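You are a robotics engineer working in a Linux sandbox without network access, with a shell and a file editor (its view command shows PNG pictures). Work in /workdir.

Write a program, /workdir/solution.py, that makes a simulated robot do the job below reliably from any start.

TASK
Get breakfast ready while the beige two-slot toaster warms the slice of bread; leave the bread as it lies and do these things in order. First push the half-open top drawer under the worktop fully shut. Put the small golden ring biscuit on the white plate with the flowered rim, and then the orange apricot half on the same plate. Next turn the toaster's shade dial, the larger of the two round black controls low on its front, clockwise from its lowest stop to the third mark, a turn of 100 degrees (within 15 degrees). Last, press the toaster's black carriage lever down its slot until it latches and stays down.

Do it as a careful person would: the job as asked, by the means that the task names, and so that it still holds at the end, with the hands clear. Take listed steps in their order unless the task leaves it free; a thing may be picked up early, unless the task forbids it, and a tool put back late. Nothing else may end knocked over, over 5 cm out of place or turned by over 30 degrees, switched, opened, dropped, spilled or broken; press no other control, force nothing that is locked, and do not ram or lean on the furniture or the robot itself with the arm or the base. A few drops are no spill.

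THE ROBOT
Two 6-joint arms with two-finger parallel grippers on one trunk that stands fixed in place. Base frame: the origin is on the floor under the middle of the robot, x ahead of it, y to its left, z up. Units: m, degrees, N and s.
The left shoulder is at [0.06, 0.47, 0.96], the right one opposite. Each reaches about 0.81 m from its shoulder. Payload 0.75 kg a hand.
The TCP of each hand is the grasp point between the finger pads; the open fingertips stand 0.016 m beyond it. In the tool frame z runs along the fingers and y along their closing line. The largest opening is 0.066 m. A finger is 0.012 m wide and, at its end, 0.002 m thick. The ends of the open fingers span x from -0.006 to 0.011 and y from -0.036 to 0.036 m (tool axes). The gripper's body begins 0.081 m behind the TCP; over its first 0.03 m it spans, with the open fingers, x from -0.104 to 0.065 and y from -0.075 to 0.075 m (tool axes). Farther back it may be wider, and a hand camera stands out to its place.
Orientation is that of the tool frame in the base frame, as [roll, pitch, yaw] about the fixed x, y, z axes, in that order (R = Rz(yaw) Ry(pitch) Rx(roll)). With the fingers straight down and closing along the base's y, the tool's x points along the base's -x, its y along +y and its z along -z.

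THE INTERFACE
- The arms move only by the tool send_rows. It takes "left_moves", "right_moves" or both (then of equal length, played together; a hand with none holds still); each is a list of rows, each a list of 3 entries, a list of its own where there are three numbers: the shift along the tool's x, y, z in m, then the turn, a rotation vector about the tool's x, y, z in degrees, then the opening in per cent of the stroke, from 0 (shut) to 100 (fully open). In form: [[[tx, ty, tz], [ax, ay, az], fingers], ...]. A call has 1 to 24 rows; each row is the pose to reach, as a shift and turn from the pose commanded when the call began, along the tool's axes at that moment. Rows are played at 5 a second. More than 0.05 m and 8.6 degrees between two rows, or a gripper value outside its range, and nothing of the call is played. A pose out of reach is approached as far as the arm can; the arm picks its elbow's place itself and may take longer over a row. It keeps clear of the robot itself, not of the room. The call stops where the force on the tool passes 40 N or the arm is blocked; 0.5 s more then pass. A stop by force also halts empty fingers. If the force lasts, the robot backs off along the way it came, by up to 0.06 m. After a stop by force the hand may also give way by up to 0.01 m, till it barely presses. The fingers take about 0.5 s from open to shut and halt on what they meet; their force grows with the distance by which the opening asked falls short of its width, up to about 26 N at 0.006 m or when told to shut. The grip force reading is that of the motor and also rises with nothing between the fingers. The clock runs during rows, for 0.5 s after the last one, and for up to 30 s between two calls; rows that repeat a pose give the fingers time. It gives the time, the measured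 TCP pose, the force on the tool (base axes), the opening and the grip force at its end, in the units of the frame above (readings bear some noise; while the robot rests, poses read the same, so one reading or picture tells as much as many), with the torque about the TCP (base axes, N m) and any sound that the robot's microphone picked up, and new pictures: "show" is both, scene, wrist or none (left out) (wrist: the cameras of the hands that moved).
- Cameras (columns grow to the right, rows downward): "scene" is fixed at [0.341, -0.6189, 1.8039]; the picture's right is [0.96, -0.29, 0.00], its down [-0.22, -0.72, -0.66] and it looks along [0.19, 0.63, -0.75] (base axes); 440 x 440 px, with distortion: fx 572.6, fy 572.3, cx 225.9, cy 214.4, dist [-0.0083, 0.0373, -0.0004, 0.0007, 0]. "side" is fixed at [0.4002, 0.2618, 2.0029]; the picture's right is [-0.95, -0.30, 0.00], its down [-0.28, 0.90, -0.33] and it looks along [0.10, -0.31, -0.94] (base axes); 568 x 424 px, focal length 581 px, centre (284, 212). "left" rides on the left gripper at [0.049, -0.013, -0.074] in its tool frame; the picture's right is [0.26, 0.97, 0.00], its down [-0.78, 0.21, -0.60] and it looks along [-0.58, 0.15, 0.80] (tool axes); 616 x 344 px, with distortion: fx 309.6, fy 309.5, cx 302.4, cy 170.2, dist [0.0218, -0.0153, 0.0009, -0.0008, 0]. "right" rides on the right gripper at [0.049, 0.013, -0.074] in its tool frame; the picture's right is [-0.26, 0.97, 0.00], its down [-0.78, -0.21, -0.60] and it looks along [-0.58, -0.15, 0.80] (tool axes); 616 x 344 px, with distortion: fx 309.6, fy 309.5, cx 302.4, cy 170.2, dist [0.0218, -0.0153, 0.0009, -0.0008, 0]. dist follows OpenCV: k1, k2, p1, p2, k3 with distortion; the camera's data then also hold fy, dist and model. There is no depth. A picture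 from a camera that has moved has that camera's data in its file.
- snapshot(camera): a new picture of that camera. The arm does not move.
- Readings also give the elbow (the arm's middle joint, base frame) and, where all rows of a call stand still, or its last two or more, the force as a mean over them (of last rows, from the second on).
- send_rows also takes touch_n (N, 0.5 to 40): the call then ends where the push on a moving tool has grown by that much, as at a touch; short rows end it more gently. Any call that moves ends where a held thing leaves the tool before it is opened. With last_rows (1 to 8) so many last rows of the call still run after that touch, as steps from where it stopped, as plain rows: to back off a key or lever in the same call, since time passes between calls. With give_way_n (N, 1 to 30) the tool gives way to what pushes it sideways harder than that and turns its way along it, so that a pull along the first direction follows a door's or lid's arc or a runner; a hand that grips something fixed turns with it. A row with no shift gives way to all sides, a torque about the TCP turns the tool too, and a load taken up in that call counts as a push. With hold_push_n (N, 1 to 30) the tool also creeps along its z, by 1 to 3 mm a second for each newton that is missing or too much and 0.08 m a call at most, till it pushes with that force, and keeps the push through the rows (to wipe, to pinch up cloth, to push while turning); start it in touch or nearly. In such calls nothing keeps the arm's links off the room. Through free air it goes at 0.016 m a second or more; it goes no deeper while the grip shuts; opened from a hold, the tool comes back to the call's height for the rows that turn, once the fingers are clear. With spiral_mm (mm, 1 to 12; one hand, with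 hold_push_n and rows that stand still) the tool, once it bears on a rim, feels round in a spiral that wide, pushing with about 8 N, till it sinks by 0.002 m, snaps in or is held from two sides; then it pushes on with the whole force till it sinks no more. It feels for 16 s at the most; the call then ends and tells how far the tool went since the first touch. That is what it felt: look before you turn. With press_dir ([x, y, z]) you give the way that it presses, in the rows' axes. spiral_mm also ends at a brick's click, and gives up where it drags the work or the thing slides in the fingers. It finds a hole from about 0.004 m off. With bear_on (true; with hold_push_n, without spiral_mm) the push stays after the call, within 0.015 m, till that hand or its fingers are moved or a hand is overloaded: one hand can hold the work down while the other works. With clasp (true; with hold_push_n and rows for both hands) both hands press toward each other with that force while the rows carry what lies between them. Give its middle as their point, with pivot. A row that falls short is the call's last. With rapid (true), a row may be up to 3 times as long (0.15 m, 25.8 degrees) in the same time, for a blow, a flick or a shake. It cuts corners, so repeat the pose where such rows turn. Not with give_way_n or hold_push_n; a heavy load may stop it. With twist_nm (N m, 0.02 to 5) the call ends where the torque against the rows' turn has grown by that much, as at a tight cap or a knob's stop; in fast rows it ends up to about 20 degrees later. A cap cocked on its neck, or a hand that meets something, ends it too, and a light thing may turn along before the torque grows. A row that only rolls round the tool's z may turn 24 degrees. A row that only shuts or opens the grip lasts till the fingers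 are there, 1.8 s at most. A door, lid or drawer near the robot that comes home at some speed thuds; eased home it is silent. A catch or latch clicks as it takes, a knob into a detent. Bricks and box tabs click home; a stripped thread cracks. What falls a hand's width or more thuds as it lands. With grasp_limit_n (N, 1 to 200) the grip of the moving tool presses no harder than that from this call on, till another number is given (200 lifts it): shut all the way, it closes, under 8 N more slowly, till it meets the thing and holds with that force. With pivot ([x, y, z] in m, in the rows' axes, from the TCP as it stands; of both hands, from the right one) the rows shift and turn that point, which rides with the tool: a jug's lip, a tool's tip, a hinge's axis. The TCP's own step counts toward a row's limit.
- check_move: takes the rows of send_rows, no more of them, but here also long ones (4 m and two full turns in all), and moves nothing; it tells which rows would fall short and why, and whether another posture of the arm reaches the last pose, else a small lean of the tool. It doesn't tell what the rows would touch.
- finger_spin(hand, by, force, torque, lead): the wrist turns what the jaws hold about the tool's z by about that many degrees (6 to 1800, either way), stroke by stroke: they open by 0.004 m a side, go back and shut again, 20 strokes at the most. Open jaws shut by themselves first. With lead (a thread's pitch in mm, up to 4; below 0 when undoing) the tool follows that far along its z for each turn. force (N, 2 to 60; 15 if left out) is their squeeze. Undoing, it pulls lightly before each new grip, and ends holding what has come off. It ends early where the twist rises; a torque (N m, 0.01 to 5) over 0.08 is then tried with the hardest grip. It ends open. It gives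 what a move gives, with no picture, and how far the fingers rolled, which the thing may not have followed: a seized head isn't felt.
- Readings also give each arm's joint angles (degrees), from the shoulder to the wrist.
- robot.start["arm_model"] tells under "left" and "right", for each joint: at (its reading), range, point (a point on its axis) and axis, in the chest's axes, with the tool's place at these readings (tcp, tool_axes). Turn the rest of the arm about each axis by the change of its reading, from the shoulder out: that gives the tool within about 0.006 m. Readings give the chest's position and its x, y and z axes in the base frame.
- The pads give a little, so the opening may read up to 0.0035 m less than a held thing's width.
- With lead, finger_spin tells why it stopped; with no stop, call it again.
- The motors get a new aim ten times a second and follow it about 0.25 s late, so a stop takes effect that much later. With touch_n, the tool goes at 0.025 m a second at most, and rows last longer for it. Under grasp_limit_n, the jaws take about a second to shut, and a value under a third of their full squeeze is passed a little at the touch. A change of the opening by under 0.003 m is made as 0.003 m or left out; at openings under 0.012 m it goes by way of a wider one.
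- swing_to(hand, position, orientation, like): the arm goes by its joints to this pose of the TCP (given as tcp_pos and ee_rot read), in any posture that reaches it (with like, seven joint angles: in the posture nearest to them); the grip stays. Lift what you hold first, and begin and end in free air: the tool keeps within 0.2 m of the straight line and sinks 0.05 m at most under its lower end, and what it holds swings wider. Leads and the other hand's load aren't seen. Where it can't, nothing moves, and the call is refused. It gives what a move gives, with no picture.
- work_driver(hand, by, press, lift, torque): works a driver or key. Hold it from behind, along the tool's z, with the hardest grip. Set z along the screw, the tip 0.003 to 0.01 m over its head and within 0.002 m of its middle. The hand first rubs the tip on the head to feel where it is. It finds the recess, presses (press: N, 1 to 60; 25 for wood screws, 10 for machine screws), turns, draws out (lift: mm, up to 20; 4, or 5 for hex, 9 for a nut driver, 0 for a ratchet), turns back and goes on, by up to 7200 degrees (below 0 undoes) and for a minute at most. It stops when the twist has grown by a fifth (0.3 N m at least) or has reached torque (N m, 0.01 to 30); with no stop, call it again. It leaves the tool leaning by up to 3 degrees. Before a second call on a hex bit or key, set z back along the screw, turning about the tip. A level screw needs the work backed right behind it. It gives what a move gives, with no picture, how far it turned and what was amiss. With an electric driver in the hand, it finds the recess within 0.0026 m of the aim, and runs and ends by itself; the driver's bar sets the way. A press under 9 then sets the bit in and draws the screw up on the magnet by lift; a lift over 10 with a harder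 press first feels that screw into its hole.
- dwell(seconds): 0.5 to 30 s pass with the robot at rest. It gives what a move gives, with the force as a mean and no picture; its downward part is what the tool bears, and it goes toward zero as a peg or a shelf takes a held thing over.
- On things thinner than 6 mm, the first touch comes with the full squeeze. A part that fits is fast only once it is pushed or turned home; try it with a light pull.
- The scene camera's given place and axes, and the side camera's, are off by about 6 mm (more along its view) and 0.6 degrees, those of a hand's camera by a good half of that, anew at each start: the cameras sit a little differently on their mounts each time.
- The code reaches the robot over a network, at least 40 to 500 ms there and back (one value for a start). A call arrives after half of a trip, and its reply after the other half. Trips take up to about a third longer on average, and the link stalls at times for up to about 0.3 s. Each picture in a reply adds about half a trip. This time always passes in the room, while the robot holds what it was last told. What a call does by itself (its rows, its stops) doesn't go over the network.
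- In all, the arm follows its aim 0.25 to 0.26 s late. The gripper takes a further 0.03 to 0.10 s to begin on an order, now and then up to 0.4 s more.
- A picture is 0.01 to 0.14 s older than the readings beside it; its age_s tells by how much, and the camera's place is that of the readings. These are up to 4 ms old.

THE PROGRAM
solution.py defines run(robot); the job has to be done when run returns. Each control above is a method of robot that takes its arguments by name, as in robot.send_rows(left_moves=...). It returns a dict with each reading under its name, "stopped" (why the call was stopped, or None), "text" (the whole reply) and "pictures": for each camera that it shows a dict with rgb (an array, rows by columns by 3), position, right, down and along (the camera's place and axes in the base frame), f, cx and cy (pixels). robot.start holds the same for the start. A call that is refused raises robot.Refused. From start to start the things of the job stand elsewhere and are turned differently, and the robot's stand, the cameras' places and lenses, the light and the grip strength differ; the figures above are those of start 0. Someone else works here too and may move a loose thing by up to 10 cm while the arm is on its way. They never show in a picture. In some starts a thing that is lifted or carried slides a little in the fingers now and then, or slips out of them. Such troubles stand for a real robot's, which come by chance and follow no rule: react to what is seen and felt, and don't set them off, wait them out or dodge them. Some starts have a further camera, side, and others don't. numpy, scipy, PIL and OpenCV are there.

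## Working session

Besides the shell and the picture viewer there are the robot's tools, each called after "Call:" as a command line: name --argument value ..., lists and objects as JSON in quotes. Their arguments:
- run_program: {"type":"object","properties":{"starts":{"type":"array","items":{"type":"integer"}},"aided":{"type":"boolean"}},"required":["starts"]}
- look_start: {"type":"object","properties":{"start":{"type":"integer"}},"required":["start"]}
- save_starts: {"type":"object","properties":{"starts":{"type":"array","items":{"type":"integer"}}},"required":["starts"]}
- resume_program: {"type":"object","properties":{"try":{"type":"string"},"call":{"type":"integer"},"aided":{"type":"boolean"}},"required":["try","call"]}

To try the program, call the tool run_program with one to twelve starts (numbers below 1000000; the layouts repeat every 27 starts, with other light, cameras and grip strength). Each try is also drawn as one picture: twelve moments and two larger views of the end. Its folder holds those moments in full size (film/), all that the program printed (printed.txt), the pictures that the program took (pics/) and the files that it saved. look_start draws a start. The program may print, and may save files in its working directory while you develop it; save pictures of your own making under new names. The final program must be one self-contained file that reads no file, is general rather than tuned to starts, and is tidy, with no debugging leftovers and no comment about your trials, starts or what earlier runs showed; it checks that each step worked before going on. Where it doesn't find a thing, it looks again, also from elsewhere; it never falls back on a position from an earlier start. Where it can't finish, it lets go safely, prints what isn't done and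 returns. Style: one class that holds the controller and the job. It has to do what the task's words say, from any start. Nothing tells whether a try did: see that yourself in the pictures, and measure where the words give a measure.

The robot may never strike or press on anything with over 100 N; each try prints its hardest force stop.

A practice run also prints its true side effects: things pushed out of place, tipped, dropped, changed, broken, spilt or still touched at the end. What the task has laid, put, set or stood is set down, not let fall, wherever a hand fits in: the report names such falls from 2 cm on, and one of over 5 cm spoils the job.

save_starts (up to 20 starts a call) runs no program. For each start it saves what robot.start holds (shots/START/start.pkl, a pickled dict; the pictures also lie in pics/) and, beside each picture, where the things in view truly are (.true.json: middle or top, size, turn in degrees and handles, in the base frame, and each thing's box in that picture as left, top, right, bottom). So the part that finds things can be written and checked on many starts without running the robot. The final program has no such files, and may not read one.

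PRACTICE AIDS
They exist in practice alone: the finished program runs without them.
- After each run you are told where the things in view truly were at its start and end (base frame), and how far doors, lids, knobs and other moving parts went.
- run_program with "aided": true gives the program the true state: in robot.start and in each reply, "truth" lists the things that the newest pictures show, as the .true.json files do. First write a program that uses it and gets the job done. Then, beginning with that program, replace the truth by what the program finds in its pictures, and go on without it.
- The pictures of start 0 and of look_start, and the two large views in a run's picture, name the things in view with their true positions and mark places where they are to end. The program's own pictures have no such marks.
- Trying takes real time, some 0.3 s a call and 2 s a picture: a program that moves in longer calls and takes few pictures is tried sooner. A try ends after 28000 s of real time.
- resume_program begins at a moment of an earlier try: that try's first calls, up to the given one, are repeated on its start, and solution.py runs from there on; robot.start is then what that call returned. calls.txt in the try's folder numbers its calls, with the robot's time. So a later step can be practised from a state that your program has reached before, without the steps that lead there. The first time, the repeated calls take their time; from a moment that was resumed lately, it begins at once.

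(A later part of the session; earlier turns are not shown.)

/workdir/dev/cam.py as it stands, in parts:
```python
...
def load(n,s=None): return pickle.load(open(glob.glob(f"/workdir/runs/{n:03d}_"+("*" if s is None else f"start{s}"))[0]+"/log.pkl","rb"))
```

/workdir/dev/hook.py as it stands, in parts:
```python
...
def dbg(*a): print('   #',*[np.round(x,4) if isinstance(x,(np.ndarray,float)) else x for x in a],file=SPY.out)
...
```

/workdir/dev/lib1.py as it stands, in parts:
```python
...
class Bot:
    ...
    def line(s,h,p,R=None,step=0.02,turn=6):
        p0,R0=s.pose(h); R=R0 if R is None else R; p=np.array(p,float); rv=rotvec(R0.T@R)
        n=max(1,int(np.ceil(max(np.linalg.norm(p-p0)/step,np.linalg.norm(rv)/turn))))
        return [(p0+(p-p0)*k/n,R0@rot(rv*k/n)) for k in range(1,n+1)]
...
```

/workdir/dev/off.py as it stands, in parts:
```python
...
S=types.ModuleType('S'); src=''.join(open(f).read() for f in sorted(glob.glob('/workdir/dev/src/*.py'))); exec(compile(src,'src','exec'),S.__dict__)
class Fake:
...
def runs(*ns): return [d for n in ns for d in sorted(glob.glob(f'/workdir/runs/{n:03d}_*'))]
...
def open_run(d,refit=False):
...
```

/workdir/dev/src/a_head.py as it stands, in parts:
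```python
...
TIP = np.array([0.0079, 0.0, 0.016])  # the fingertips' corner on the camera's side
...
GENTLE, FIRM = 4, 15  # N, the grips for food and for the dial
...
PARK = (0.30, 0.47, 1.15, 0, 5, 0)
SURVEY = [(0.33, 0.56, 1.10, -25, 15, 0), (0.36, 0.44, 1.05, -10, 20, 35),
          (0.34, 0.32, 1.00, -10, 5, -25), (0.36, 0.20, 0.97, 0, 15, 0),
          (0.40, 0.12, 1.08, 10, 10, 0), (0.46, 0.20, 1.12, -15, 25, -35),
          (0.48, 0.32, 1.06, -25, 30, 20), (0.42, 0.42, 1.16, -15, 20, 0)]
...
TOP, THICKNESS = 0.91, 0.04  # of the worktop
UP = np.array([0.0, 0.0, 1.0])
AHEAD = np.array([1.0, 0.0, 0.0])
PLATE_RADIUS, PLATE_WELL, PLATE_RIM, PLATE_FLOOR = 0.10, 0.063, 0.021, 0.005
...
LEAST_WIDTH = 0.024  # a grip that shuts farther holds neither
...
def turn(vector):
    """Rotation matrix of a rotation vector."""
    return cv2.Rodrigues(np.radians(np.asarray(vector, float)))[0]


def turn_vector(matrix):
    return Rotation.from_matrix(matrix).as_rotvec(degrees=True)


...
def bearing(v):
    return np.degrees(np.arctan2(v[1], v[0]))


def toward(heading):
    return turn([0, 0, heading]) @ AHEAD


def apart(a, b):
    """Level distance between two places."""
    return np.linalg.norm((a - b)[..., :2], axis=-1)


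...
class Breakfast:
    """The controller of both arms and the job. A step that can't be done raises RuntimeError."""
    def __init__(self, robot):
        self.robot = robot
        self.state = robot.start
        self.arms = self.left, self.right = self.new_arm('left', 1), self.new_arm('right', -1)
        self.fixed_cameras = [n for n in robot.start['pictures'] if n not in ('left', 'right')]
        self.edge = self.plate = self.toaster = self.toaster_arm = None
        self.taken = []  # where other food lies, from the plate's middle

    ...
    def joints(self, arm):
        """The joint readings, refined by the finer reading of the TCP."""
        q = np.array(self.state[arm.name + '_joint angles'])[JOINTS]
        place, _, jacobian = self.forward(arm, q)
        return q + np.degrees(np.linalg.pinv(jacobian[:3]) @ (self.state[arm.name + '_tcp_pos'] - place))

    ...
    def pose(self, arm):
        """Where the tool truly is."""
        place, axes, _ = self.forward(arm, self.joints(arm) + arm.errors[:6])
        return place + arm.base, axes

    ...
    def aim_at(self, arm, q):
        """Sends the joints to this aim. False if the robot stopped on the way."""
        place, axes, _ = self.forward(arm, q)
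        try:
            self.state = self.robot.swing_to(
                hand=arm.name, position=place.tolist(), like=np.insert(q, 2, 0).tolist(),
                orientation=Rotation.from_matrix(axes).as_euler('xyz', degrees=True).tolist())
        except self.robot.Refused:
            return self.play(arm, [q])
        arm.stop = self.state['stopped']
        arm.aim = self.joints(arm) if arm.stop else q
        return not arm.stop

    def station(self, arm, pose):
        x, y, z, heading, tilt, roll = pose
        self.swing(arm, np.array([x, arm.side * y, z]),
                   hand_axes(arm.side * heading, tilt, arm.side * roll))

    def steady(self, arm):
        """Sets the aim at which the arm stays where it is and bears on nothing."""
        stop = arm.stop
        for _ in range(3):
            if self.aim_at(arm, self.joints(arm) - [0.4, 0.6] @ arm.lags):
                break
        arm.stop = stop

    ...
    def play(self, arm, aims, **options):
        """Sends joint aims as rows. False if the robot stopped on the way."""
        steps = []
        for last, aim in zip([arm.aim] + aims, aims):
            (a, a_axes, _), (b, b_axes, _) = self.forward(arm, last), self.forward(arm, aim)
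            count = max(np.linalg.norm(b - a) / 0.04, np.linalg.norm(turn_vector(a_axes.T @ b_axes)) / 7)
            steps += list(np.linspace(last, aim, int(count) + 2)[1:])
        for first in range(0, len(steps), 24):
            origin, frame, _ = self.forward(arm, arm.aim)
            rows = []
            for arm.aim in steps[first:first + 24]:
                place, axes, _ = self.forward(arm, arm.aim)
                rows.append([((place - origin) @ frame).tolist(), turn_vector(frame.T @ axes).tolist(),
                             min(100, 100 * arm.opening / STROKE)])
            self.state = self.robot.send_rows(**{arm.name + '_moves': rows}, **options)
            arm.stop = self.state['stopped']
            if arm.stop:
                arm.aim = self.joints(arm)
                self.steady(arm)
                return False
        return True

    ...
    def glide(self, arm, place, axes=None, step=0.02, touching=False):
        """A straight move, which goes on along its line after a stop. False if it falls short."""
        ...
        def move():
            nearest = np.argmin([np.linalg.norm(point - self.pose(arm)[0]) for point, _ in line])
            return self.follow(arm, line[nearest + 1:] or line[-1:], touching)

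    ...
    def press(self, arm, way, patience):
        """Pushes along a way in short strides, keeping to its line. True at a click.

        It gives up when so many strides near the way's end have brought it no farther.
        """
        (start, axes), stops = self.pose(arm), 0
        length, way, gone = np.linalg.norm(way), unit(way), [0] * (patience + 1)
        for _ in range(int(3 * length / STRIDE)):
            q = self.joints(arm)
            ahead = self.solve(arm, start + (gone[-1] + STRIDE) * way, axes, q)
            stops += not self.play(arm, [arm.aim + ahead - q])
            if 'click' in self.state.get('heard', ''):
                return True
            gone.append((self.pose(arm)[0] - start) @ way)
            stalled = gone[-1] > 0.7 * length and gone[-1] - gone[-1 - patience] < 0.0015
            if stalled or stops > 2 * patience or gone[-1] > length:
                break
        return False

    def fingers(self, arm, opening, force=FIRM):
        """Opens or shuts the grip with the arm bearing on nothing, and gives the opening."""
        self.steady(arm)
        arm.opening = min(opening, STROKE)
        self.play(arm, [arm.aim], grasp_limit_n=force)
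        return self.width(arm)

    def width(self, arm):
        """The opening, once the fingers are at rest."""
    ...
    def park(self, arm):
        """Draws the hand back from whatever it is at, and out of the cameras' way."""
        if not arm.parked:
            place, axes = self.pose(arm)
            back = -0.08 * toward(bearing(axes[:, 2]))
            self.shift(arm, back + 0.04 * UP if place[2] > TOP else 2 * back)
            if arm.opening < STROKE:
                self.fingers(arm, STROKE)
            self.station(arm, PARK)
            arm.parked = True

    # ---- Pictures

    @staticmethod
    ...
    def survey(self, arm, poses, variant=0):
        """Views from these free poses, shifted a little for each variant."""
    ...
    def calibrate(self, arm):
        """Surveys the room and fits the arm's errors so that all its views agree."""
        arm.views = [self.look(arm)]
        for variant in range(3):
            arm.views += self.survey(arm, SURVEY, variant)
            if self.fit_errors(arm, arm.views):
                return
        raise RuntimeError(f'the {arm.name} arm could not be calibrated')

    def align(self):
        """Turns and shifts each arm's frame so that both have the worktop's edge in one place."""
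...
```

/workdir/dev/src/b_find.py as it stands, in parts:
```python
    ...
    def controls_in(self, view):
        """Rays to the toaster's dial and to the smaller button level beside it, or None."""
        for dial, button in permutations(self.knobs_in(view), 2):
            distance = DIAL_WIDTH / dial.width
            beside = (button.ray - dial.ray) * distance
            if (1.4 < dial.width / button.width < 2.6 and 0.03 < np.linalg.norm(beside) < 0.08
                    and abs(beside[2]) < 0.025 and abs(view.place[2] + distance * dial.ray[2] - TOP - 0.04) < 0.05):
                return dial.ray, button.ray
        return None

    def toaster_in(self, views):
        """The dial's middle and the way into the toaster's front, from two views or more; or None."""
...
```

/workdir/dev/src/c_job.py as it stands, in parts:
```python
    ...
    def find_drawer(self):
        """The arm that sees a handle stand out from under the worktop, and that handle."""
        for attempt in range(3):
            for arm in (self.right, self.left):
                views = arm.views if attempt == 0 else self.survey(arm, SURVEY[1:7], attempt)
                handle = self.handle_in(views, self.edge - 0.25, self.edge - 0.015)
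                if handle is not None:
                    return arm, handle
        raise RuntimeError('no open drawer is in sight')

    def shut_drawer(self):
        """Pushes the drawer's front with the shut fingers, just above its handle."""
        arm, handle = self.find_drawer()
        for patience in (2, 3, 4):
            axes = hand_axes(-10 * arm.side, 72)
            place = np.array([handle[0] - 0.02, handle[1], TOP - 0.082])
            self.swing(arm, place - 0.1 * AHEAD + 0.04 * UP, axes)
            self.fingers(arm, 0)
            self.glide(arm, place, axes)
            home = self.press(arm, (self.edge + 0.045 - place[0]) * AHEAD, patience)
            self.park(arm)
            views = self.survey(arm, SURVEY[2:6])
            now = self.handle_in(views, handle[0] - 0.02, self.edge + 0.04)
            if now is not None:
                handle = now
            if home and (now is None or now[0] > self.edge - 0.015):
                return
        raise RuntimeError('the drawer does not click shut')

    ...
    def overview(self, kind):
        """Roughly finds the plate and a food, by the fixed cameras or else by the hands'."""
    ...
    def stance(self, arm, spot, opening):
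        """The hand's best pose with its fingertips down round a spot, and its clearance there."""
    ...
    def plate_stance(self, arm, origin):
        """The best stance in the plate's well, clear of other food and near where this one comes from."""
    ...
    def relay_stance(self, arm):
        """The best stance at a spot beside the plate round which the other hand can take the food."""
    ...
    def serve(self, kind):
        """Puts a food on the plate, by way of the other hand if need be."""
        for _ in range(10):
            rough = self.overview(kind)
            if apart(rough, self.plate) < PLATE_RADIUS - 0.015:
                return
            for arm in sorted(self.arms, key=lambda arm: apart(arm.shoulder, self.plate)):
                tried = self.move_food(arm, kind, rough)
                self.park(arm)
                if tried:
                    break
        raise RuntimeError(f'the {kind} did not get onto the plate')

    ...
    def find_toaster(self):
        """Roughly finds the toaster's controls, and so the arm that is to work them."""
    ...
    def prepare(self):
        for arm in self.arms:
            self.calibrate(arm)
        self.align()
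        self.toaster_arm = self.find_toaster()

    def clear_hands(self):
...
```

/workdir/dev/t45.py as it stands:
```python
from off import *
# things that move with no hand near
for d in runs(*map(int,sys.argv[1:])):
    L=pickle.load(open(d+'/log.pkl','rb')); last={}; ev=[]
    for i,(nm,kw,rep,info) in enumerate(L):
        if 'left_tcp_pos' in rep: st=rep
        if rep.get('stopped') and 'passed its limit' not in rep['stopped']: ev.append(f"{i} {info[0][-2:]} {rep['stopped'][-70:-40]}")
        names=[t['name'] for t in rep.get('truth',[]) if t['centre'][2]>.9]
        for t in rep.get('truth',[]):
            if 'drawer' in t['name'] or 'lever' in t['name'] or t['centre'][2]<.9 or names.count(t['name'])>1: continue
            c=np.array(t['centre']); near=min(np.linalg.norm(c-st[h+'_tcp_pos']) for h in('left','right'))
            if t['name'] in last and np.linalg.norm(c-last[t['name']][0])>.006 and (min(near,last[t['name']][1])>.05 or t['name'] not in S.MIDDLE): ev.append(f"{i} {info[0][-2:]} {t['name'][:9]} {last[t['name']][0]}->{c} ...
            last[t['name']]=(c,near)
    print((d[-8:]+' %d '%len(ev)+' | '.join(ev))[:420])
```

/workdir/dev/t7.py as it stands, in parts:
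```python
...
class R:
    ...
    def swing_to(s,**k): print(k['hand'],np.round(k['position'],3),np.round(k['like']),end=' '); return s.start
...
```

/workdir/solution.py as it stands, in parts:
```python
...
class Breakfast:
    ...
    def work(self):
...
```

```bash
cd /workdir/dev; for s in 27 29 30 31 32 33 34 36 37 38; do echo -n "$s: "; grep "# sight_food" ../runs/023_start$s/out.txt | sed 's/ *# sight_food//' | tr '\n' ' '; echo; done; ls ../runs/023_start27/; python3 t45.py 22 | cut -c1-200
```

```text
27:  [0.6925 0.2608 0.912 ]  [ 0.6088 -0.0976  0.9105] 
29:  [0.7184 0.2759 0.9105]  [ 0.625  -0.1093  0.9095]  [ 0.6008 -0.0668  0.9085] 
30:  [0.7146 0.2963 0.9115]  [ 0.6543 -0.131   0.907 ]  [ 0.598  -0.0642  0.91  ] 
31:  [0.6573 0.3048 0.912 ]  [ 0.6258 -0.1428  0.9095]  [ 0.6005 -0.064   0.9115] 
32:  [0.7281 0.2486 0.911 ]  [ 0.6446 -0.0782  0.9035]  [ 0.6338 -0.0713  0.908 ]  [ 0.5985 -0.0704  0.91  ] 
33:  [0.6853 0.3222 0.909 ]  [ 0.6499 -0.1351  0.908 ]  [ 0.5975 -0.078   0.91  ] 
34:  [0.6678 0.2505 0.909 ]  [ 0.6099 -0.1063  0.907 ]  [ 0.5973 -0.072   0.9065] 
36:  [0.6016 0.2812 0.9085]  [ 0.6017 -0.0735  0.907 ] 
37:  [0.6473 0.281  0.909 ]  [ 0.6107 -0.1545  0.908 ]  [ 0.6032 -0.0607  0.91  ] 
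38:  [0.724  0.3073 0.9115]  [ 0.6264 -0.0884  0.9085]  [ 0.6214 -0.0859  0.91  ]  [ 0.6061 -0.0766  0.91  ] 
calls.txt
film
film.png
log.pkl
out.txt
pics
printed.txt
solution.py
track.pkl
_start10 0 
_start12 0 
_start15 0 
_start16 0 
_start18 0 
_start19 0 
_start21 0 
_start22 0 
_start23 0 
_start24 0 
_start25 0 
_start26 0 
```

```bash
cd /workdir/dev; python3 - <<'E'
def sub(f,a,b):
    s=open(f).read(); assert s.count(a)==1,(f,a,s.count(a))
    open(f,'w').write(s.replace(a,b))
A,B,C='src/a_head.py','src/b_find.py','src/c_job.py'
sub(A,"        self.taken = []  #","        self.clicks = 0  # how many have been heard\n        self.taken = []  #")
sub(A,'''            self.state = self.robot.swing_to(''','''            reply = self.robot.swing_to(''')
sub(A,'''        arm.stop = self.state['stopped']
        arm.aim = self.joints(arm) if arm.stop else q
        return not arm.stop
''','''        arm.aim = q
        return self.went_well(arm, reply)

    def went_well(self, arm, reply):
        """Takes in the reply to a move. False if the robot stopped on the way."""
        self.state, arm.stop = reply, reply['stopped']
        self.clicks += 'click' in reply.get('heard', '')
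        if arm.stop:
            arm.aim = self.joints(arm)
        return not arm.stop
''')
sub(A,'''            self.state = self.robot.send_rows(**{arm.name + '_moves': rows}, **options)
            arm.stop = self.state['stopped']
            if arm.stop:
                arm.aim = self.joints(arm)
                self.steady(arm)
''','''            if not self.went_well(arm, self.robot.send_rows(**{arm.name + '_moves': rows}, **options)):
                self.steady(arm)
''')
sub(A,'''        """Pushes along a way in short strides, keeping to its line. True at a click.

        It gives up when so many strides near the way's end have brought it no farther.
        """
        (start, axes), stops = self.pose(arm), 0
''','''        """Pushes along a way in short strides, keeping to its line.

        It ends at a click, or when so many strides near the way's end have brought it no farther.
        """
        (start, axes), clicks, stops = self.pose(arm), self.clicks, 0
''')
sub(A,'''            if 'click' in self.state.get('heard', ''):
                return True
''','')
sub(A,'''            if stalled or stops > 2 * patience or gone[-1] > length:
                break
        return False
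''','''            if self.clicks > clicks or stalled or stops > 2 * patience or gone[-1] > length:
                return
''')
sub(A,'''        self.station(arm, PARK)
        arm.parked = True
        return views
''','''        self.station(arm, PARK)
        arm.parked = True
        arm.views += views
        return views
''')
sub(A,"            arm.views += self.survey(arm, SURVEY, variant)","            self.survey(arm, SURVEY, variant)")
sub(B,"1.4 < dial.width / button.width < 2.6","1.4 < dial.width / button.width < 3.3")
sub(C,'''            home = self.press(arm, (self.edge + 0.045 - place[0]) * AHEAD, patience)
            self.park(arm)
''','''            clicks = self.clicks
            self.press(arm, (self.edge + 0.045 - place[0]) * AHEAD, patience)
            depth = self.pose(arm)[0][0] - self.edge
            self.park(arm)
            home = self.clicks > clicks or depth > FRONT_DEPTH
''')
sub(C,"raise RuntimeError('the drawer does not click shut')","raise RuntimeError('the drawer does not shut')")
sub(A,"UP = np.array","FRONT_DEPTH = 0.02  # the TCP gets this far under the worktop only when the drawer is shut\nUP = np.array")
sub(C,'''        for attempt in range(3):
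            for arm in (self.right, self.left):
                self.toaster = self.toaster_in(arm.views if attempt == 0 else self.survey(arm, SURVEY[3:], attempt))
                if self.toaster:
                    return min(self.arms, key=lambda arm: apart(arm.shoulder, self.toaster.dial))
''','''        for variant, arm in product((0, 1, -1, 2), (self.right, self.left)):
            if variant:
                self.survey(arm, SURVEY[3:], variant)
            self.toaster = self.toaster_in(arm.views)
            if self.toaster:
                return min(self.arms, key=lambda arm: apart(arm.shoulder, self.toaster.dial))
''')
E
cat > t50.py <<'E'
from off import *
for d in runs(*map(int,sys.argv[1:])):
    j,V,T,L=open_run(d); o=[d[-8:]]
    a=j.right
    vs=[v for v in V['right'] if 'calibrate' in v.tags]; v2=vs+[v for v in V['right'] if 'shut_drawer' in v.tags]
    for x in (vs,v2):
        n=sum(j.controls_in(v) is not None for v in x); t=j.toaster_in(x); o+=[n,None if t is None else ((t.dial-[.692,-.15,.948])*1e3).round(),None if t is None else round(S.bearing(t.inward))]
    o+=[sum(j.controls_in(v) is not None for v in V['left'])]
    print(*o)
E
python3 t50.py 23 21 | cut -c1-100
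```

```text
_start27 3 [-1.  1.  2.] 1 5 [-0.  1.  2.] 1 3
_start28 3 [  4. -50.  -1.] 0 11 [  4. -50.  -1.] 0 0
_start29 3 [-2.  1. -0.] 0 5 [-2.  1. -0.] 0 3
_start30 3 [ 4.  1. -3.] 1 5 [ 4.  1. -3.] 0 3
_start31 3 [ 0. -1. -1.] 0 5 [ 0. -1. -1.] 0 3
_start32 2 [ 1.  1. -2.] 0 4 [ 1.  1. -1.] 0 4
_start33 2 [-0.  0. -1.] 0 4 [-0.  0. -1.] 0 3
_start34 2 [-2. -0. -5.] 0 4 [-2. -0. -4.] 0 3
_start35 2 [ -3. -50.  -1.] 0 2 [ -3. -50.  -1.] 0 0
_start36 3 [ 3.  1. -1.] 0 5 [ 3.  1. -1.] 0 3
_start37 3 [ 3.  1. -0.] 1 5 [ 4.  1. -0.] 1 3
_start38 3 [5. 2. 0.] 1 5 [5. 2. 0.] 1 5
_start10 3 [ 4. -0. -1.] 0 5 [ 4. -0. -1.] 0 6
_start11 3 [ 3.  2. -0.] 0 5 [ 3.  2. -0.] 0 5
_start12 3 [4. 1. 0.] 0 5 [4. 1. 0.] 0 3
_start13 3 [3. 0. 0.] 0 5 [3. 0. 0.] 1 3
_start14 3 [-1. -1. -1.] 0 5 [-1. -1. -1.] 0 3
_start15 3 [-2.  0.  0.] 1 5 [-2.  0.  0.] 1 21
_start16 3 [5. 1. 1.] 0 5 [6. 1. 1.] 0 5
1_start5 3 [ 2. -0. -2.] 0 5 [ 2. -0. -2.] 0 5
1_start6 3 [ 0.  1. -2.] 1 5 [-0.  1. -1.] 0 3
1_start7 2 [-1.  1. -5.] 0 4 [-2.  0. -5.] 0 3
1_start8 2 [ -2. -50.  -1.] 0 4 [ -2. -50.  -1.] 0 0
1_start9 3 [ 3.  0. -0.] 0 5 [ 3.  0. -0.] 0 3
```

```bash
cd /workdir/dev; python3 - <<'E'
def sub(f,a,b):
    s=open(f).read(); assert s.count(a)==1,(f,a,s.count(a))
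    open(f,'w').write(s.replace(a,b))
A,B,C='src/a_head.py','src/b_find.py','src/c_job.py'
sub(C,"                return min(self.arms, key=lambda arm: apart(arm.shoulder, self.toaster.dial))\n","                self.toaster_arm = min(self.arms, key=lambda arm: apart(arm.shoulder, self.toaster.dial))\n                return\n")
sub(C,"        self.align()\n        self.toaster_arm = self.find_toaster()\n","        self.align()\n")
sub(C,'''        for _ in range(10):
            rough = self.overview(kind)''','''        if self.toaster is None:
            self.find_toaster()
        for _ in range(10):
            rough = self.overview(kind)''')
E
cat > t51.py <<'E'
from off import *
L=pickle.load(open(runs(20)[0]+'/log.pkl','rb')); j=S.Breakfast(Fake(L)); j.edge=.575
j.toaster=S.Record(dial=np.array([.692,-.15,.948]),inward=S.AHEAD)
j.plate=np.array([.66,.10,.931])
print('grasp map: L left, R right, B both')
ys=np.arange(.44,-.28,-.02)
print('     ',''.join('%-5d'%round(y*100) for y in ys[::5]))
for x in np.arange(.82,.58,-.02):
    s=''
    for y in ys:
        sp=np.array([x,y,S.TOP])
        if S.apart(sp,j.plate)<.115: s+='o'; continue
        g=[j.stance(a,sp,S.STROKE).gap for a in j.arms]
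        s+='B' if min(g)>=.004 else 'L' if g[0]>=.004 else 'R' if g[1]>=.004 else '?' if max(g)>-.5 else '.'
    print('%.2f '%x,s)
print('plate map: gaps (mm) of plate stance left / right, relay by left / right')
for px in (.76,.72,.69,.66,.63,.60):
    o=[]
    for py in (.2,.15,.1,.05,.0,-.05):
        j.plate=np.array([px,py,.931]); j.taken=[]
        o.append('%3.0f/%3.0f r%3.0f/%3.0f'%tuple(np.maximum(-99,1e3*np.array([j.plate_stance(j.left,np.array([.66,.28,.91])).gap,j.plate_stance(j.right,np.array([.62,-.1,.91])).gap,j.relay_stance(j.left).gap,j.relay_stance(j.right).gap]))))
    print(px,' | '.join(o))
E
time python3 t51.py
```

```text
grasp map: L left, R right, B both
      44   34   24   14   4    -6   -16  -26  
0.82  ?????????...........................
0.80  LLLLLL??????.....................???
0.78  LLLLLLLLLL?????...............?????R
0.76  LLLLLLLLLLL????ooooo........??????RR
0.74  LLLLLLLLLLLL?ooooooooo....????????RR
0.72  LLLLLLLLLLL??ooooooooo...?????????RR
0.70  LLLLLLLLLLL?ooooooooooo??????????RRR
0.68  LLLLLLLLLLL?ooooooooooo????????RRRRR
0.66  LLLLLLLLLLL?ooooooooooo??RRRRRRRRRRR
0.64  LLLLLLLLLLL?oooooooooooRRRRRRRRRRRRR
0.62  LLLLLLLLLLLLoooooooooooRRBRRRRRRRRRR
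0.60  LLLLLLLLLLLLLoooooooooRRBBBBRRRRRRRR
plate map: gaps (mm) of plate stance left / right, relay by left / right
0.76  13/-99 r-99/ 28 |  10/-99 r-99/ 28 |   1/-99 r-99/ 25 |  -3/-99 r-99/ 21 | -99/-99 r-99/-99 | -99/-43 r 21/-99
0.72  12/-99 r-99/ 28 |  12/-99 r-99/ 26 |  11/-99 r-99/ 12 |   5/-99 r-99/ 13 |  -2/ -7 r-99/-99 | -99/ -4 r 13/-99
0.69  10/-99 r-99/ 28 |  10/-99 r-99/ 10 |  10/-99 r-99/ 15 |  11/ -3 r-99/ -1 |   4/  2 r-99/-99 |  -3/  8 r -1/-99
0.66  10/-99 r-99/ 14 |  10/-99 r-99/ 13 |  11/ -7 r-99/ 10 |  10/  2 r-99/-99 |  11/ 11 r-99/-99 |   2/ 12 r-99/-99
0.63  12/-99 r-99/ 10 |  11/-99 r-99/ 12 |  11/ -3 r-99/  1 |   9/ 10 r-99/-99 |  10/ 10 r-99/-99 |  10/ 11 r-99/-99
0.6  11/-99 r-99/ 10 |  11/ -7 r-99/  3 |  11/  3 r-99/ -5 |  10/ 10 r-99/-99 |  10/ 10 r-99/-99 |  10/ 10 r-99/-99
real	1m46.935s
user	1m46.883s
sys	0m0.130s
```

```bash
cd /workdir/dev; cp src/a_head.py /tmp/a.py; cat > exp_slip.py <<'E'

# dev experiment: emulate slips and stale estimates
def experiment(job):
    rng=np.random.default_rng(int(job.state['pictures']['scene']['rgb'].sum())%100000)
    carry,overview,sight_food=job.carry,job.overview,job.sight_food
    left={'slip':3,'over':1,'sight':1}
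    def carry2(arm,stance):
        if left['slip']>0 and rng.random()<0.7:
            left['slip']-=1; share=rng.uniform(0.15,0.85)
            start,axes=job.pose(arm)
            over_rim = apart(np.linspace(start, stance.spot), job.plate).min() < PLATE_RADIUS + 0.04
            level = (TOP + arm.load.rise + 0.012 + over_rim * PLATE_RIM) * UP
            job.glide(arm,start*[1,1,0]+level-(axes@TIP)*UP,axes,0.01)
            mid=turn(share*turn_vector(stance.axes@axes.T))@axes
            job.glide(arm,(start+share*(stance.place-start))*[1,1,0]+level-(mid@TIP)*UP,mid,0.015)
            dbg('DROP',share)
            job.fingers(arm,arm.load.width+0.012,GENTLE); job.fingers(arm,0,GENTLE)
            if job.width(arm)<LEAST_WIDTH: return False
        return carry(arm,stance)
    def off():
        return rng.uniform(0.03,0.1)*toward(rng.uniform(0,360))
    def overview2(kind):
        r=overview(kind)
        if left['over']>0 and apart(r,job.plate)>0.1 and rng.random()<0.4:
            r2=r+off()
            if apart(r2,job.plate)>0.12 and r2[0]>0.59: left['over']-=1; dbg('STALE overview',r2); return r2
        return r
    def sight2(arm,kind,rough):
        r=sight_food(arm,kind,rough)
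        if r is not None and left['sight']>0 and rng.random()<0.3:
            r2=r+off()
            if apart(r2,job.plate)>0.12 and r2[0]>0.59: left['sight']-=1; dbg('STALE sight',r2); return r2
        return r
    job.carry,job.overview,job.sight_food=carry2,overview2,sight2
    job.set_dial=job.press_lever=lambda:None
    job.work()
E
cat src/*.py hook.py exp_slip.py > ../solution.py; cd ..; python3 -c "import solution"; rm -rf __pycache__
```

```text
(no output)
```

Call:
run_program --starts '[28,35,39,40,41,42,43,44,45,46]' --aided true

```text
start 28: the program ran to its end; ended at 291 s after 279 calls; force stops 0; side effects: none; picture: runs/024_start28/film.png
truly, at the start (base frame, m): top right sink run drawer middle [0.732, -0.256, 0.778], slid to 0.09 (shut 0.0, open 0.475); ring biscuit middle [0.599, 0.232, 0.915], turned -132.0 degrees; floral plate middle [0.66, 0.05, 0.92], turned 90.0 degrees; apricot half middle [0.608, -0.163, 0.918], turned 50.0 degrees; toaster browning dial middle [0.692, -0.2, 0.948], turned to 0.0 degrees (shut 0.0, open 250.0); toaster lever middle [0.801, -0.17, 1.036], slid to -0.0 (shut 0.0, open 0.076); tongs middle [0.635, 0.456, 0.925], turned 90.0 degrees
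truly, at the end (base frame, m): top right sink run drawer middle [0.821, -0.256, 0.778], slid to 0.0009 (shut 0.0, open 0.475); ring biscuit middle [0.621, 0.153, 0.927], turned -142.0 degrees; floral plate middle [0.66, 0.05, 0.92], turned 90.0 degrees; apricot half middle [0.608, -0.163, 0.918], turned 50.0 degrees; toaster browning dial middle [0.692, -0.2, 0.948], turned to 0.0 degrees (shut 0.0, open 250.0); toaster lever middle [0.801, -0.17, 1.036], slid to -0.0 (shut 0.0, open 0.076); tongs middle [0.635, 0.456, 0.925], turned 90.0 degrees
truly, parts that move: top right sink run drawer slides from 0 (shut) to 475 (open) mm: 90 at the start, 0.9 to 90 on the way, 0.9 at the end; toaster browning dial turns from 0 (shut) to 250 (open) degrees: 0 at the start, 0 to 0 on the way, 0 at the end; toaster lever slides from 0 (shut) to 76 (open) mm: -0 at the start, -0 to -0 on the way, -0 at the end; right hot plate heat dial turns from 210 (shut) to 0 (open) degrees: 210 at the start, 210 to 210 on the way, 210 at the end; waffle iron switch slides from 0 (shut) to 14 (open) mm: -0 at the start, -0 to -0 on the way, -0 at the end; waffle iron lid turns from 0 (shut) to 102 (open) degrees: -0 at the start, -0 to -0 on the way, -0 at the end; toaster cancel button slides from 0 (shut) to 2 (open) mm: -0 at the start, -0 to -0 on the way, -0 at the end; blender speed dial turns from 0 (shut) to 120 (open) degrees: 0 at the start, 0 to 0 on the way, 0 at the end
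Stopped: the ring biscuit did not get onto the plate. Not done: the biscuit onto the plate, the apricot onto the plate, setting the dial, pressing the lever.

start 35: the program ran to its end; ended at 281 s after 211 calls; force stops 0; side effects: none; picture: runs/024_start35/film.png
truly, at the start (base frame, m): top right sink run drawer middle [0.732, -0.256, 0.778], slid to 0.09 (shut 0.0, open 0.475); ring biscuit middle [0.671, 0.229, 0.915], turned 20.0 degrees; floral plate middle [0.66, 0.05, 0.92], turned 90.0 degrees; apricot half middle [0.612, -0.096, 0.918], turned -159.0 degrees; toaster browning dial middle [0.692, -0.2, 0.948], turned to 0.0 degrees (shut 0.0, open 250.0); toaster lever middle [0.801, -0.17, 1.036], slid to -0.0 (shut 0.0, open 0.076); tongs middle [0.635, 0.456, 0.925], turned 90.0 degrees
truly, at the end (base frame, m): top right sink run drawer middle [0.822, -0.256, 0.778], slid to 0.0 (shut 0.0, open 0.475); ring biscuit middle [0.656, 0.169, 0.925], turned 2.0 degrees; floral plate middle [0.66, 0.05, 0.92], turned 90.0 degrees; apricot half middle [0.612, -0.096, 0.918], turned -159.0 degrees; toaster browning dial middle [0.692, -0.2, 0.948], turned to 0.0 degrees (shut 0.0, open 250.0); toaster lever middle [0.801, -0.17, 1.036], slid to -0.0 (shut 0.0, open 0.076); tongs middle [0.633, 0.457, 0.925], turned 89.0 degrees
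truly, parts that move: top right sink run drawer slides from 0 (shut) to 475 (open) mm: 90 at the start, 0 to 90 on the way, 0 at the end; toaster browning dial turns from 0 (shut) to 250 (open) degrees: 0 at the start, 0 to 0 on the way, 0 at the end; toaster lever slides from 0 (shut) to 76 (open) mm: -0 at the start, -0 to -0 on the way, -0 at the end; right hot plate heat dial turns from 210 (shut) to 0 (open) degrees: 210 at the start, 210 to 210 on the way, 210 at the end; waffle iron switch slides from 0 (shut) to 14 (open) mm: -0 at the start, -0 to -0 on the way, -0 at the end; toaster cancel button slides from 0 (shut) to 2 (open) mm: -0 at the start, -0 to -0 on the way, -0 at the end; waffle iron lid turns from 0 (shut) to 102 (open) degrees: -0 at the start, -0 to -0 on the way, -0 at the end; blender speed dial turns from 0 (shut) to 120 (open) degrees: 0 at the start, 0 to 0 on the way, 0 at the end
Stopped: the ring biscuit did not get onto the plate. Not done: the biscuit onto the plate, the apricot onto the plate, setting the dial, pressing the lever.

start 39: the program ran to its end; ended at 276 s after 264 calls; force stops 0; side effects: none; picture: runs/024_start39/film.png
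truly, at the start (base frame, m): top right sink run drawer middle [0.732, -0.206, 0.778], slid to 0.09 (shut 0.0, open 0.475); ring biscuit middle [0.613, 0.279, 0.915], turned 37.0 degrees; floral plate middle [0.66, 0.1, 0.92], turned 90.0 degrees; apricot half middle [0.613, -0.124, 0.918], turned 56.0 degrees; toaster browning dial middle [0.692, -0.15, 0.948], turned to 0.0 degrees (shut 0.0, open 250.0); toaster lever middle [0.801, -0.12, 1.036], slid to -0.0 (shut 0.0, open 0.076); tongs middle [0.635, 0.506, 0.925], turned 90.0 degrees
truly, at the end (base frame, m): top right sink run drawer middle [0.822, -0.206, 0.778], slid to 0.0 (shut 0.0, open 0.475); ring biscuit middle [0.64, 0.208, 0.915], turned 34.0 degrees; floral plate middle [0.66, 0.1, 0.92], turned 90.0 degrees; apricot half middle [0.613, -0.124, 0.918], turned 56.0 degrees; toaster browning dial middle [0.692, -0.15, 0.948], turned to 0.0 degrees (shut 0.0, open 250.0); toaster lever middle [0.801, -0.12, 1.036], slid to -0.0 (shut 0.0, open 0.076); tongs middle [0.635, 0.506, 0.925], turned 90.0 degrees
truly, parts that move: top right sink run drawer slides from 0 (shut) to 475 (open) mm: 90 at the start, 0 to 90 on the way, 0 at the end; toaster browning dial turns from 0 (shut) to 250 (open) degrees: 0 at the start, 0 to 0 on the way, 0 at the end; toaster lever slides from 0 (shut) to 76 (open) mm: -0 at the start, -0 to -0 on the way, -0 at the end; right hot plate heat dial turns from 210 (shut) to 0 (open) degrees: 210 at the start, 210 to 210 on the way, 210 at the end; waffle iron switch slides from 0 (shut) to 14 (open) mm: -0 at the start, -0 to -0 on the way, -0 at the end; waffle iron lid turns from 0 (shut) to 102 (open) degrees: -0 at the start, -0 to -0 on the way, -0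 at the end; toaster cancel button slides from 0 (shut) to 2 (open) mm: -0 at the start, -0 to -0 on the way, -0 at the end; blender speed dial turns from 0 (shut) to 120 (open) degrees: 0 at the start, 0 to 0 on the way, 0 at the end
Stopped: the ring biscuit did not get onto the plate. Not done: the biscuit onto the plate, the apricot onto the plate, setting the dial, pressing the lever.

start 40: the program ran to its end; ended at 171 s after 152 calls; force stops 0; side effects: ring biscuit was let fall 3 cm into its place; picture: runs/024_start40/film.png
truly, at the start (base frame, m): top right sink run drawer middle [0.732, -0.206, 0.778], slid to 0.09 (shut 0.0, open 0.475); ring biscuit middle [0.724, 0.292, 0.915], turned 80.0 degrees; floral plate middle [0.66, 0.1, 0.92], turned 90.0 degrees; apricot half middle [0.656, -0.108, 0.918], turned 137.0 degrees; toaster browning dial middle [0.692, -0.15, 0.948], turned to 0.0 degrees (shut 0.0, open 250.0); toaster lever middle [0.801, -0.12, 1.036], slid to -0.0 (shut 0.0, open 0.076); tongs middle [0.635, 0.506, 0.925], turned 90.0 degrees
truly, at the end (base frame, m): top right sink run drawer middle [0.822, -0.206, 0.778], slid to 0.0 (shut 0.0, open 0.475); ring biscuit middle [0.692, 0.216, 0.915], turned 68.0 degrees; floral plate middle [0.66, 0.1, 0.92], turned 90.0 degrees; apricot half middle [0.656, -0.108, 0.918], turned 137.0 degrees; toaster browning dial middle [0.692, -0.15, 0.948], turned to 0.0 degrees (shut 0.0, open 250.0); toaster lever middle [0.801, -0.12, 1.036], slid to -0.0 (shut 0.0, open 0.076); tongs middle [0.635, 0.506, 0.925], turned 90.0 degrees
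truly, parts that move: top right sink run drawer slides from 0 (shut) to 475 (open) mm: 90 at the start, 0 to 90 on the way, 0 at the end; toaster browning dial turns from 0 (shut) to 250 (open) degrees: 0 at the start, 0 to 0 on the way, 0 at the end; toaster lever slides from 0 (shut) to 76 (open) mm: -0 at the start, -0 to -0 on the way, -0 at the end; right hot plate heat dial turns from 210 (shut) to 0 (open) degrees: 210 at the start, 210 to 210 on the way, 210 at the end; waffle iron switch slides from 0 (shut) to 14 (open) mm: -0 at the start, -0 to -0 on the way, -0 at the end; toaster cancel button slides from 0 (shut) to 2 (open) mm: -0 at the start, -0 to -0 on the way, -0 at the end; waffle iron lid turns from 0 (shut) to 102 (open) degrees: -0 at the start, -0 to -0 on the way, -0 at the end; blender speed dial turns from 0 (shut) to 120 (open) degrees: 0 at the start, 0 to 0 on the way, 0 at the end
Stopped: the ring biscuit did not get onto the plate. Not done: the biscuit onto the plate, the apricot onto the plate, setting the dial, pressing the lever.

start 41: the program ran to its end; ended at 367 s after 310 calls; force stops 1, the hardest at 43 N; side effects: none; picture: runs/024_start41/film.png
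truly, at the start (base frame, m): top right sink run drawer middle [0.732, -0.206, 0.778], slid to 0.09 (shut 0.0, open 0.475); ring biscuit middle [0.606, 0.32, 0.915], turned 127.0 degrees; floral plate middle [0.66, 0.1, 0.92], turned 90.0 degrees; apricot half middle [0.602, -0.093, 0.918], turned 31.0 degrees; toaster browning dial middle [0.692, -0.15, 0.948], turned to 0.0 degrees (shut 0.0, open 250.0); toaster lever middle [0.801, -0.12, 1.036], slid to -0.0 (shut 0.0, open 0.076); tongs middle [0.635, 0.506, 0.925], turned 90.0 degrees
truly, at the end (base frame, m): top right sink run drawer middle [0.822, -0.206, 0.778], slid to 0.0 (shut 0.0, open 0.475); ring biscuit middle [0.637, 0.13, 0.92], turned 118.0 degrees; floral plate middle [0.66, 0.1, 0.92], turned 90.0 degrees; apricot half middle [0.629, 0.056, 0.924], turned 25.0 degrees; toaster browning dial middle [0.692, -0.15, 0.948], turned to 0.0 degrees (shut 0.0, open 250.0); toaster lever middle [0.801, -0.12, 1.036], slid to -0.0 (shut 0.0, open 0.076); tongs middle [0.635, 0.506, 0.925], turned 90.0 degrees
truly, parts that move: top right sink run drawer slides from 0 (shut) to 475 (open) mm: 90 at the start, -0 to 90 on the way, 0 at the end; toaster browning dial turns from 0 (shut) to 250 (open) degrees: 0 at the start, 0 to 0 on the way, 0 at the end; toaster lever slides from 0 (shut) to 76 (open) mm: -0 at the start, -0 to -0 on the way, -0 at the end; right hot plate heat dial turns from 210 (shut) to 0 (open) degrees: 210 at the start, 210 to 210 on the way, 210 at the end; waffle iron switch slides from 0 (shut) to 14 (open) mm: -0 at the start, -0 to -0 on the way, -0 at the end; toaster cancel button slides from 0 (shut) to 2 (open) mm: -0 at the start, -0 to -0 on the way, -0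 at the end; waffle iron lid turns from 0 (shut) to 102 (open) degrees: -0 at the start, -0 to -0 on the way, -0 at the end; blender speed dial turns from 0 (shut) to 120 (open) degrees: 0 at the start, 0 to 0 on the way, 0 at the end
Breakfast is ready.

start 42: the program ran to its end; ended at 233 s after 183 calls; force stops 0; side effects: none; picture: runs/024_start42/film.png
truly, at the start (base frame, m): top right sink run drawer middle [0.732, -0.206, 0.778], slid to 0.09 (shut 0.0, open 0.475); ring biscuit middle [0.635, 0.269, 0.915], turned 160.0 degrees; floral plate middle [0.66, 0.1, 0.92], turned 90.0 degrees; apricot half middle [0.613, -0.057, 0.918], turned -93.0 degrees; toaster browning dial middle [0.692, -0.15, 0.948], turned to 0.0 degrees (shut 0.0, open 250.0); toaster lever middle [0.801, -0.12, 1.036], slid to -0.0 (shut 0.0, open 0.076); tongs middle [0.635, 0.506, 0.925], turned 90.0 degrees
truly, at the end (base frame, m): top right sink run drawer middle [0.822, -0.206, 0.778], slid to 0.0 (shut 0.0, open 0.475); ring biscuit middle [0.642, 0.164, 0.927], turned 155.0 degrees; floral plate middle [0.66, 0.1, 0.92], turned 90.0 degrees; apricot half middle [0.649, 0.074, 0.923], turned -103.0 degrees; toaster browning dial middle [0.692, -0.15, 0.948], turned to 0.0 degrees (shut 0.0, open 250.0); toaster lever middle [0.801, -0.12, 1.036], slid to -0.0 (shut 0.0, open 0.076); tongs middle [0.635, 0.506, 0.925], turned 90.0 degrees
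truly, parts that move: top right sink run drawer slides from 0 (shut) to 475 (open) mm: 90 at the start, 0 to 90 on the way, 0 at the end; toaster browning dial turns from 0 (shut) to 250 (open) degrees: 0 at the start, 0 to 0 on the way, 0 at the end; toaster lever slides from 0 (shut) to 76 (open) mm: -0 at the start, -0 to -0 on the way, -0 at the end; right hot plate heat dial turns from 210 (shut) to 0 (open) degrees: 210 at the start, 210 to 210 on the way, 210 at the end; waffle iron switch slides from 0 (shut) to 14 (open) mm: -0 at the start, -0 to -0 on the way, -0 at the end; toaster cancel button slides from 0 (shut) to 2 (open) mm: -0 at the start, -0 to -0 on the way, -0 at the end; waffle iron lid turns from 0 (shut) to 102 (open) degrees: -0 at the start, -0 to -0 on the way, -0 at the end; blender speed dial turns from 0 (shut) to 120 (open) degrees: 0 at the start, 0 to 0 on the way, 0 at the end
Breakfast is ready.

start 43: the program ran to its end; ended at 261 s after 251 calls; force stops 2, the hardest at 40 N; side effects: none; picture: runs/024_start43/film.png
truly, at the start (base frame, m): top right sink run drawer middle [0.732, -0.206, 0.778], slid to 0.09 (shut 0.0, open 0.475); ring biscuit middle [0.709, 0.264, 0.915], turned -180.0 degrees; floral plate middle [0.66, 0.1, 0.92], turned 90.0 degrees; apricot half middle [0.6, -0.112, 0.918], turned -50.0 degrees; toaster browning dial middle [0.692, -0.15, 0.948], turned to 0.0 degrees (shut 0.0, open 250.0); toaster lever middle [0.801, -0.12, 1.036], slid to -0.0 (shut 0.0, open 0.076); tongs middle [0.635, 0.506, 0.925], turned 90.0 degrees
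truly, at the end (base frame, m): top right sink run drawer middle [0.822, -0.206, 0.778], slid to -0.0 (shut 0.0, open 0.475); ring biscuit middle [0.656, 0.129, 0.92], turned 179.0 degrees; floral plate middle [0.66, 0.1, 0.92], turned 90.0 degrees; apricot half middle [0.647, 0.076, 0.923], turned -65.0 degrees; toaster browning dial middle [0.692, -0.15, 0.948], turned to 0.0 degrees (shut 0.0, open 250.0); toaster lever middle [0.801, -0.12, 1.036], slid to -0.0 (shut 0.0, open 0.076); tongs middle [0.635, 0.506, 0.925], turned 90.0 degrees
truly, parts that move: top right sink run drawer slides from 0 (shut) to 475 (open) mm: 90 at the start, -0 to 90 on the way, -0 at the end; toaster browning dial turns from 0 (shut) to 250 (open) degrees: 0 at the start, 0 to 0 on the way, 0 at the end; toaster lever slides from 0 (shut) to 76 (open) mm: -0 at the start, -0 to -0 on the way, -0 at the end; right hot plate heat dial turns from 210 (shut) to 0 (open) degrees: 210 at the start, 210 to 210 on the way, 210 at the end; waffle iron switch slides from 0 (shut) to 14 (open) mm: -0 at the start, -0 to -0 on the way, -0 at the end; toaster cancel button slides from 0 (shut) to 2 (open) mm: -0 at the start, -0 to -0 on the way, -0 at the end; waffle iron lid turns from 0 (shut) to 102 (open) degrees: -0 at the start, -0 to -0 on the way, -0 at the end; blender speed dial turns from 0 (shut) to 120 (open) degrees: 0 at the start, 0 to 0 on the way, 0 at the end
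Breakfast is ready.

start 44: the program ran to its end; ended at 301 s after 293 calls; force stops 0; side effects: ring biscuit was let fall 3 cm into its place; picture: runs/024_start44/film.png
truly, at the start (base frame, m): top right sink run drawer middle [0.732, -0.206, 0.778], slid to 0.09 (shut 0.0, open 0.475); ring biscuit middle [0.716, 0.329, 0.915], turned 45.0 degrees; floral plate middle [0.66, 0.1, 0.92], turned 90.0 degrees; apricot half middle [0.637, -0.138, 0.918], turned 17.0 degrees; toaster browning dial middle [0.692, -0.15, 0.948], turned to 0.0 degrees (shut 0.0, open 250.0); toaster lever middle [0.801, -0.12, 1.036], slid to -0.0 (shut 0.0, open 0.076); tongs middle [0.635, 0.506, 0.925], turned 90.0 degrees
truly, at the end (base frame, m): top right sink run drawer middle [0.822, -0.206, 0.778], slid to 0.0001 (shut 0.0, open 0.475); ring biscuit middle [0.673, 0.22, 0.915], turned 42.0 degrees; floral plate middle [0.66, 0.1, 0.92], turned 90.0 degrees; apricot half middle [0.637, -0.138, 0.918], turned 17.0 degrees; toaster browning dial middle [0.692, -0.15, 0.948], turned to 0.0 degrees (shut 0.0, open 250.0); toaster lever middle [0.801, -0.12, 1.036], slid to -0.0 (shut 0.0, open 0.076); tongs middle [0.635, 0.506, 0.925], turned 90.0 degrees
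truly, parts that move: top right sink run drawer slides from 0 (shut) to 475 (open) mm: 90 at the start, 0.1 to 90 on the way, 0.1 at the end; toaster browning dial turns from 0 (shut) to 250 (open) degrees: 0 at the start, 0 to 0 on the way, 0 at the end; toaster lever slides from 0 (shut) to 76 (open) mm: -0 at the start, -0 to -0 on the way, -0 at the end; right hot plate heat dial turns from 210 (shut) to 0 (open) degrees: 210 at the start, 210 to 210 on the way, 210 at the end; waffle iron switch slides from 0 (shut) to 14 (open) mm: -0 at the start, -0 to -0 on the way, -0 at the end; toaster cancel button slides from 0 (shut) to 2 (open) mm: -0 at the start, -0 to -0 on the way, -0 at the end; waffle iron lid turns from 0 (shut) to 102 (open) degrees: -0 at the start, -0 to -0 on the way, -0 at the end; blender speed dial turns from 0 (shut) to 120 (open) degrees: 0 at the start, 0 to 0 on the way, 0 at the end
Stopped: the ring biscuit did not get onto the plate. Not done: the biscuit onto the plate, the apricot onto the plate, setting the dial, pressing the lever.

start 45: the program ran to its end; ended at 253 s after 165 calls; force stops 0; side effects: apricot half was let fall 3 cm into its place; picture: runs/024_start45/film.png
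truly, at the start (base frame, m): top right sink run drawer middle [0.732, -0.206, 0.778], slid to 0.09 (shut 0.0, open 0.475); ring biscuit middle [0.676, 0.284, 0.915], turned -128.0 degrees; floral plate middle [0.66, 0.1, 0.92], turned 90.0 degrees; apricot half middle [0.612, -0.088, 0.918], turned -147.0 degrees; toaster browning dial middle [0.692, -0.15, 0.948], turned to 0.0 degrees (shut 0.0, open 250.0); toaster lever middle [0.801, -0.12, 1.036], slid to -0.0 (shut 0.0, open 0.076); tongs middle [0.635, 0.506, 0.925], turned 90.0 degrees
truly, at the end (base frame, m): top right sink run drawer middle [0.822, -0.206, 0.778], slid to 0.0001 (shut 0.0, open 0.475); ring biscuit middle [0.655, 0.166, 0.926], turned -139.0 degrees; floral plate middle [0.66, 0.1, 0.92], turned 90.0 degrees; apricot half middle [0.64, 0.045, 0.926], turned -147.0 degrees; toaster browning dial middle [0.692, -0.15, 0.948], turned to 0.0 degrees (shut 0.0, open 250.0); toaster lever middle [0.801, -0.12, 1.036], slid to -0.0 (shut 0.0, open 0.076); tongs middle [0.635, 0.506, 0.925], turned 90.0 degrees
truly, parts that move: top right sink run drawer slides from 0 (shut) to 475 (open) mm: 90 at the start, 0 to 90 on the way, 0.1 at the end; toaster browning dial turns from 0 (shut) to 250 (open) degrees: 0 at the start, 0 to 0 on the way, 0 at the end; toaster lever slides from 0 (shut) to 76 (open) mm: -0 at the start, -0 to -0 on the way, -0 at the end; right hot plate heat dial turns from 210 (shut) to 0 (open) degrees: 210 at the start, 210 to 210 on the way, 210 at the end; waffle iron switch slides from 0 (shut) to 14 (open) mm: -0 at the start, -0 to -0 on the way, -0 at the end; toaster cancel button slides from 0 (shut) to 2 (open) mm: -0 at the start, -0 to -0 on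 the way, -0 at the end; waffle iron lid turns from 0 (shut) to 102 (open) degrees: -0 at the start, -0 to -0 on the way, -0 at the end; blender speed dial turns from 0 (shut) to 120 (open) degrees: 0 at the start, 0 to 0 on the way, 0 at the end
Breakfast is ready.

start 46: the program ran to its end; ended at 285 s after 264 calls; force stops 0; side effects: ring biscuit was let fall 3 cm into its place; picture: runs/024_start46/film.png
truly, at the start (base frame, m): top right sink run drawer middle [0.732, -0.206, 0.778], slid to 0.09 (shut 0.0, open 0.475); ring biscuit middle [0.679, 0.254, 0.915], turned 19.0 degrees; floral plate middle [0.66, 0.1, 0.92], turned 90.0 degrees; apricot half middle [0.656, -0.095, 0.918], turned 66.0 degrees; toaster browning dial middle [0.692, -0.15, 0.948], turned to 0.0 degrees (shut 0.0, open 250.0); toaster lever middle [0.801, -0.12, 1.036], slid to -0.0 (shut 0.0, open 0.076); tongs middle [0.635, 0.506, 0.925], turned 90.0 degrees
truly, at the end (base frame, m): top right sink run drawer middle [0.822, -0.206, 0.778], slid to 0.0 (shut 0.0, open 0.475); ring biscuit middle [0.673, 0.228, 0.915], turned 9.0 degrees; floral plate middle [0.66, 0.1, 0.92], turned 90.0 degrees; apricot half middle [0.656, -0.095, 0.918], turned 66.0 degrees; toaster browning dial middle [0.692, -0.15, 0.948], turned to 0.0 degrees (shut 0.0, open 250.0); toaster lever middle [0.801, -0.12, 1.036], slid to -0.0 (shut 0.0, open 0.076); tongs middle [0.635, 0.506, 0.925], turned 90.0 degrees
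truly, parts that move: top right sink run drawer slides from 0 (shut) to 475 (open) mm: 90 at the start, 0 to 90 on the way, 0 at the end; toaster browning dial turns from 0 (shut) to 250 (open) degrees: 0 at the start, 0 to 0 on the way, 0 at the end; toaster lever slides from 0 (shut) to 76 (open) mm: -0 at the start, -0 to -0 on the way, -0 at the end; right hot plate heat dial turns from 210 (shut) to 0 (open) degrees: 210 at the start, 210 to 210 on the way, 210 at the end; waffle iron switch slides from 0 (shut) to 14 (open) mm: -0 at the start, -0 to -0 on the way, -0 at the end; toaster cancel button slides from 0 (shut) to 2 (open) mm: -0 at the start, -0 to -0 on the way, -0 at the end; waffle iron lid turns from 0 (shut) to 102 (open) degrees: -0 at the start, -0 to -0 on the way, -0 at the end; blender speed dial turns from 0 (shut) to 120 (open) degrees: 0 at the start, 0 to 0 on the way, 0 at the end
Stopped: the ring biscuit did not get onto the plate. Not done: the biscuit onto the plate, the apricot onto the plate, setting the dial, pressing the lever.
```

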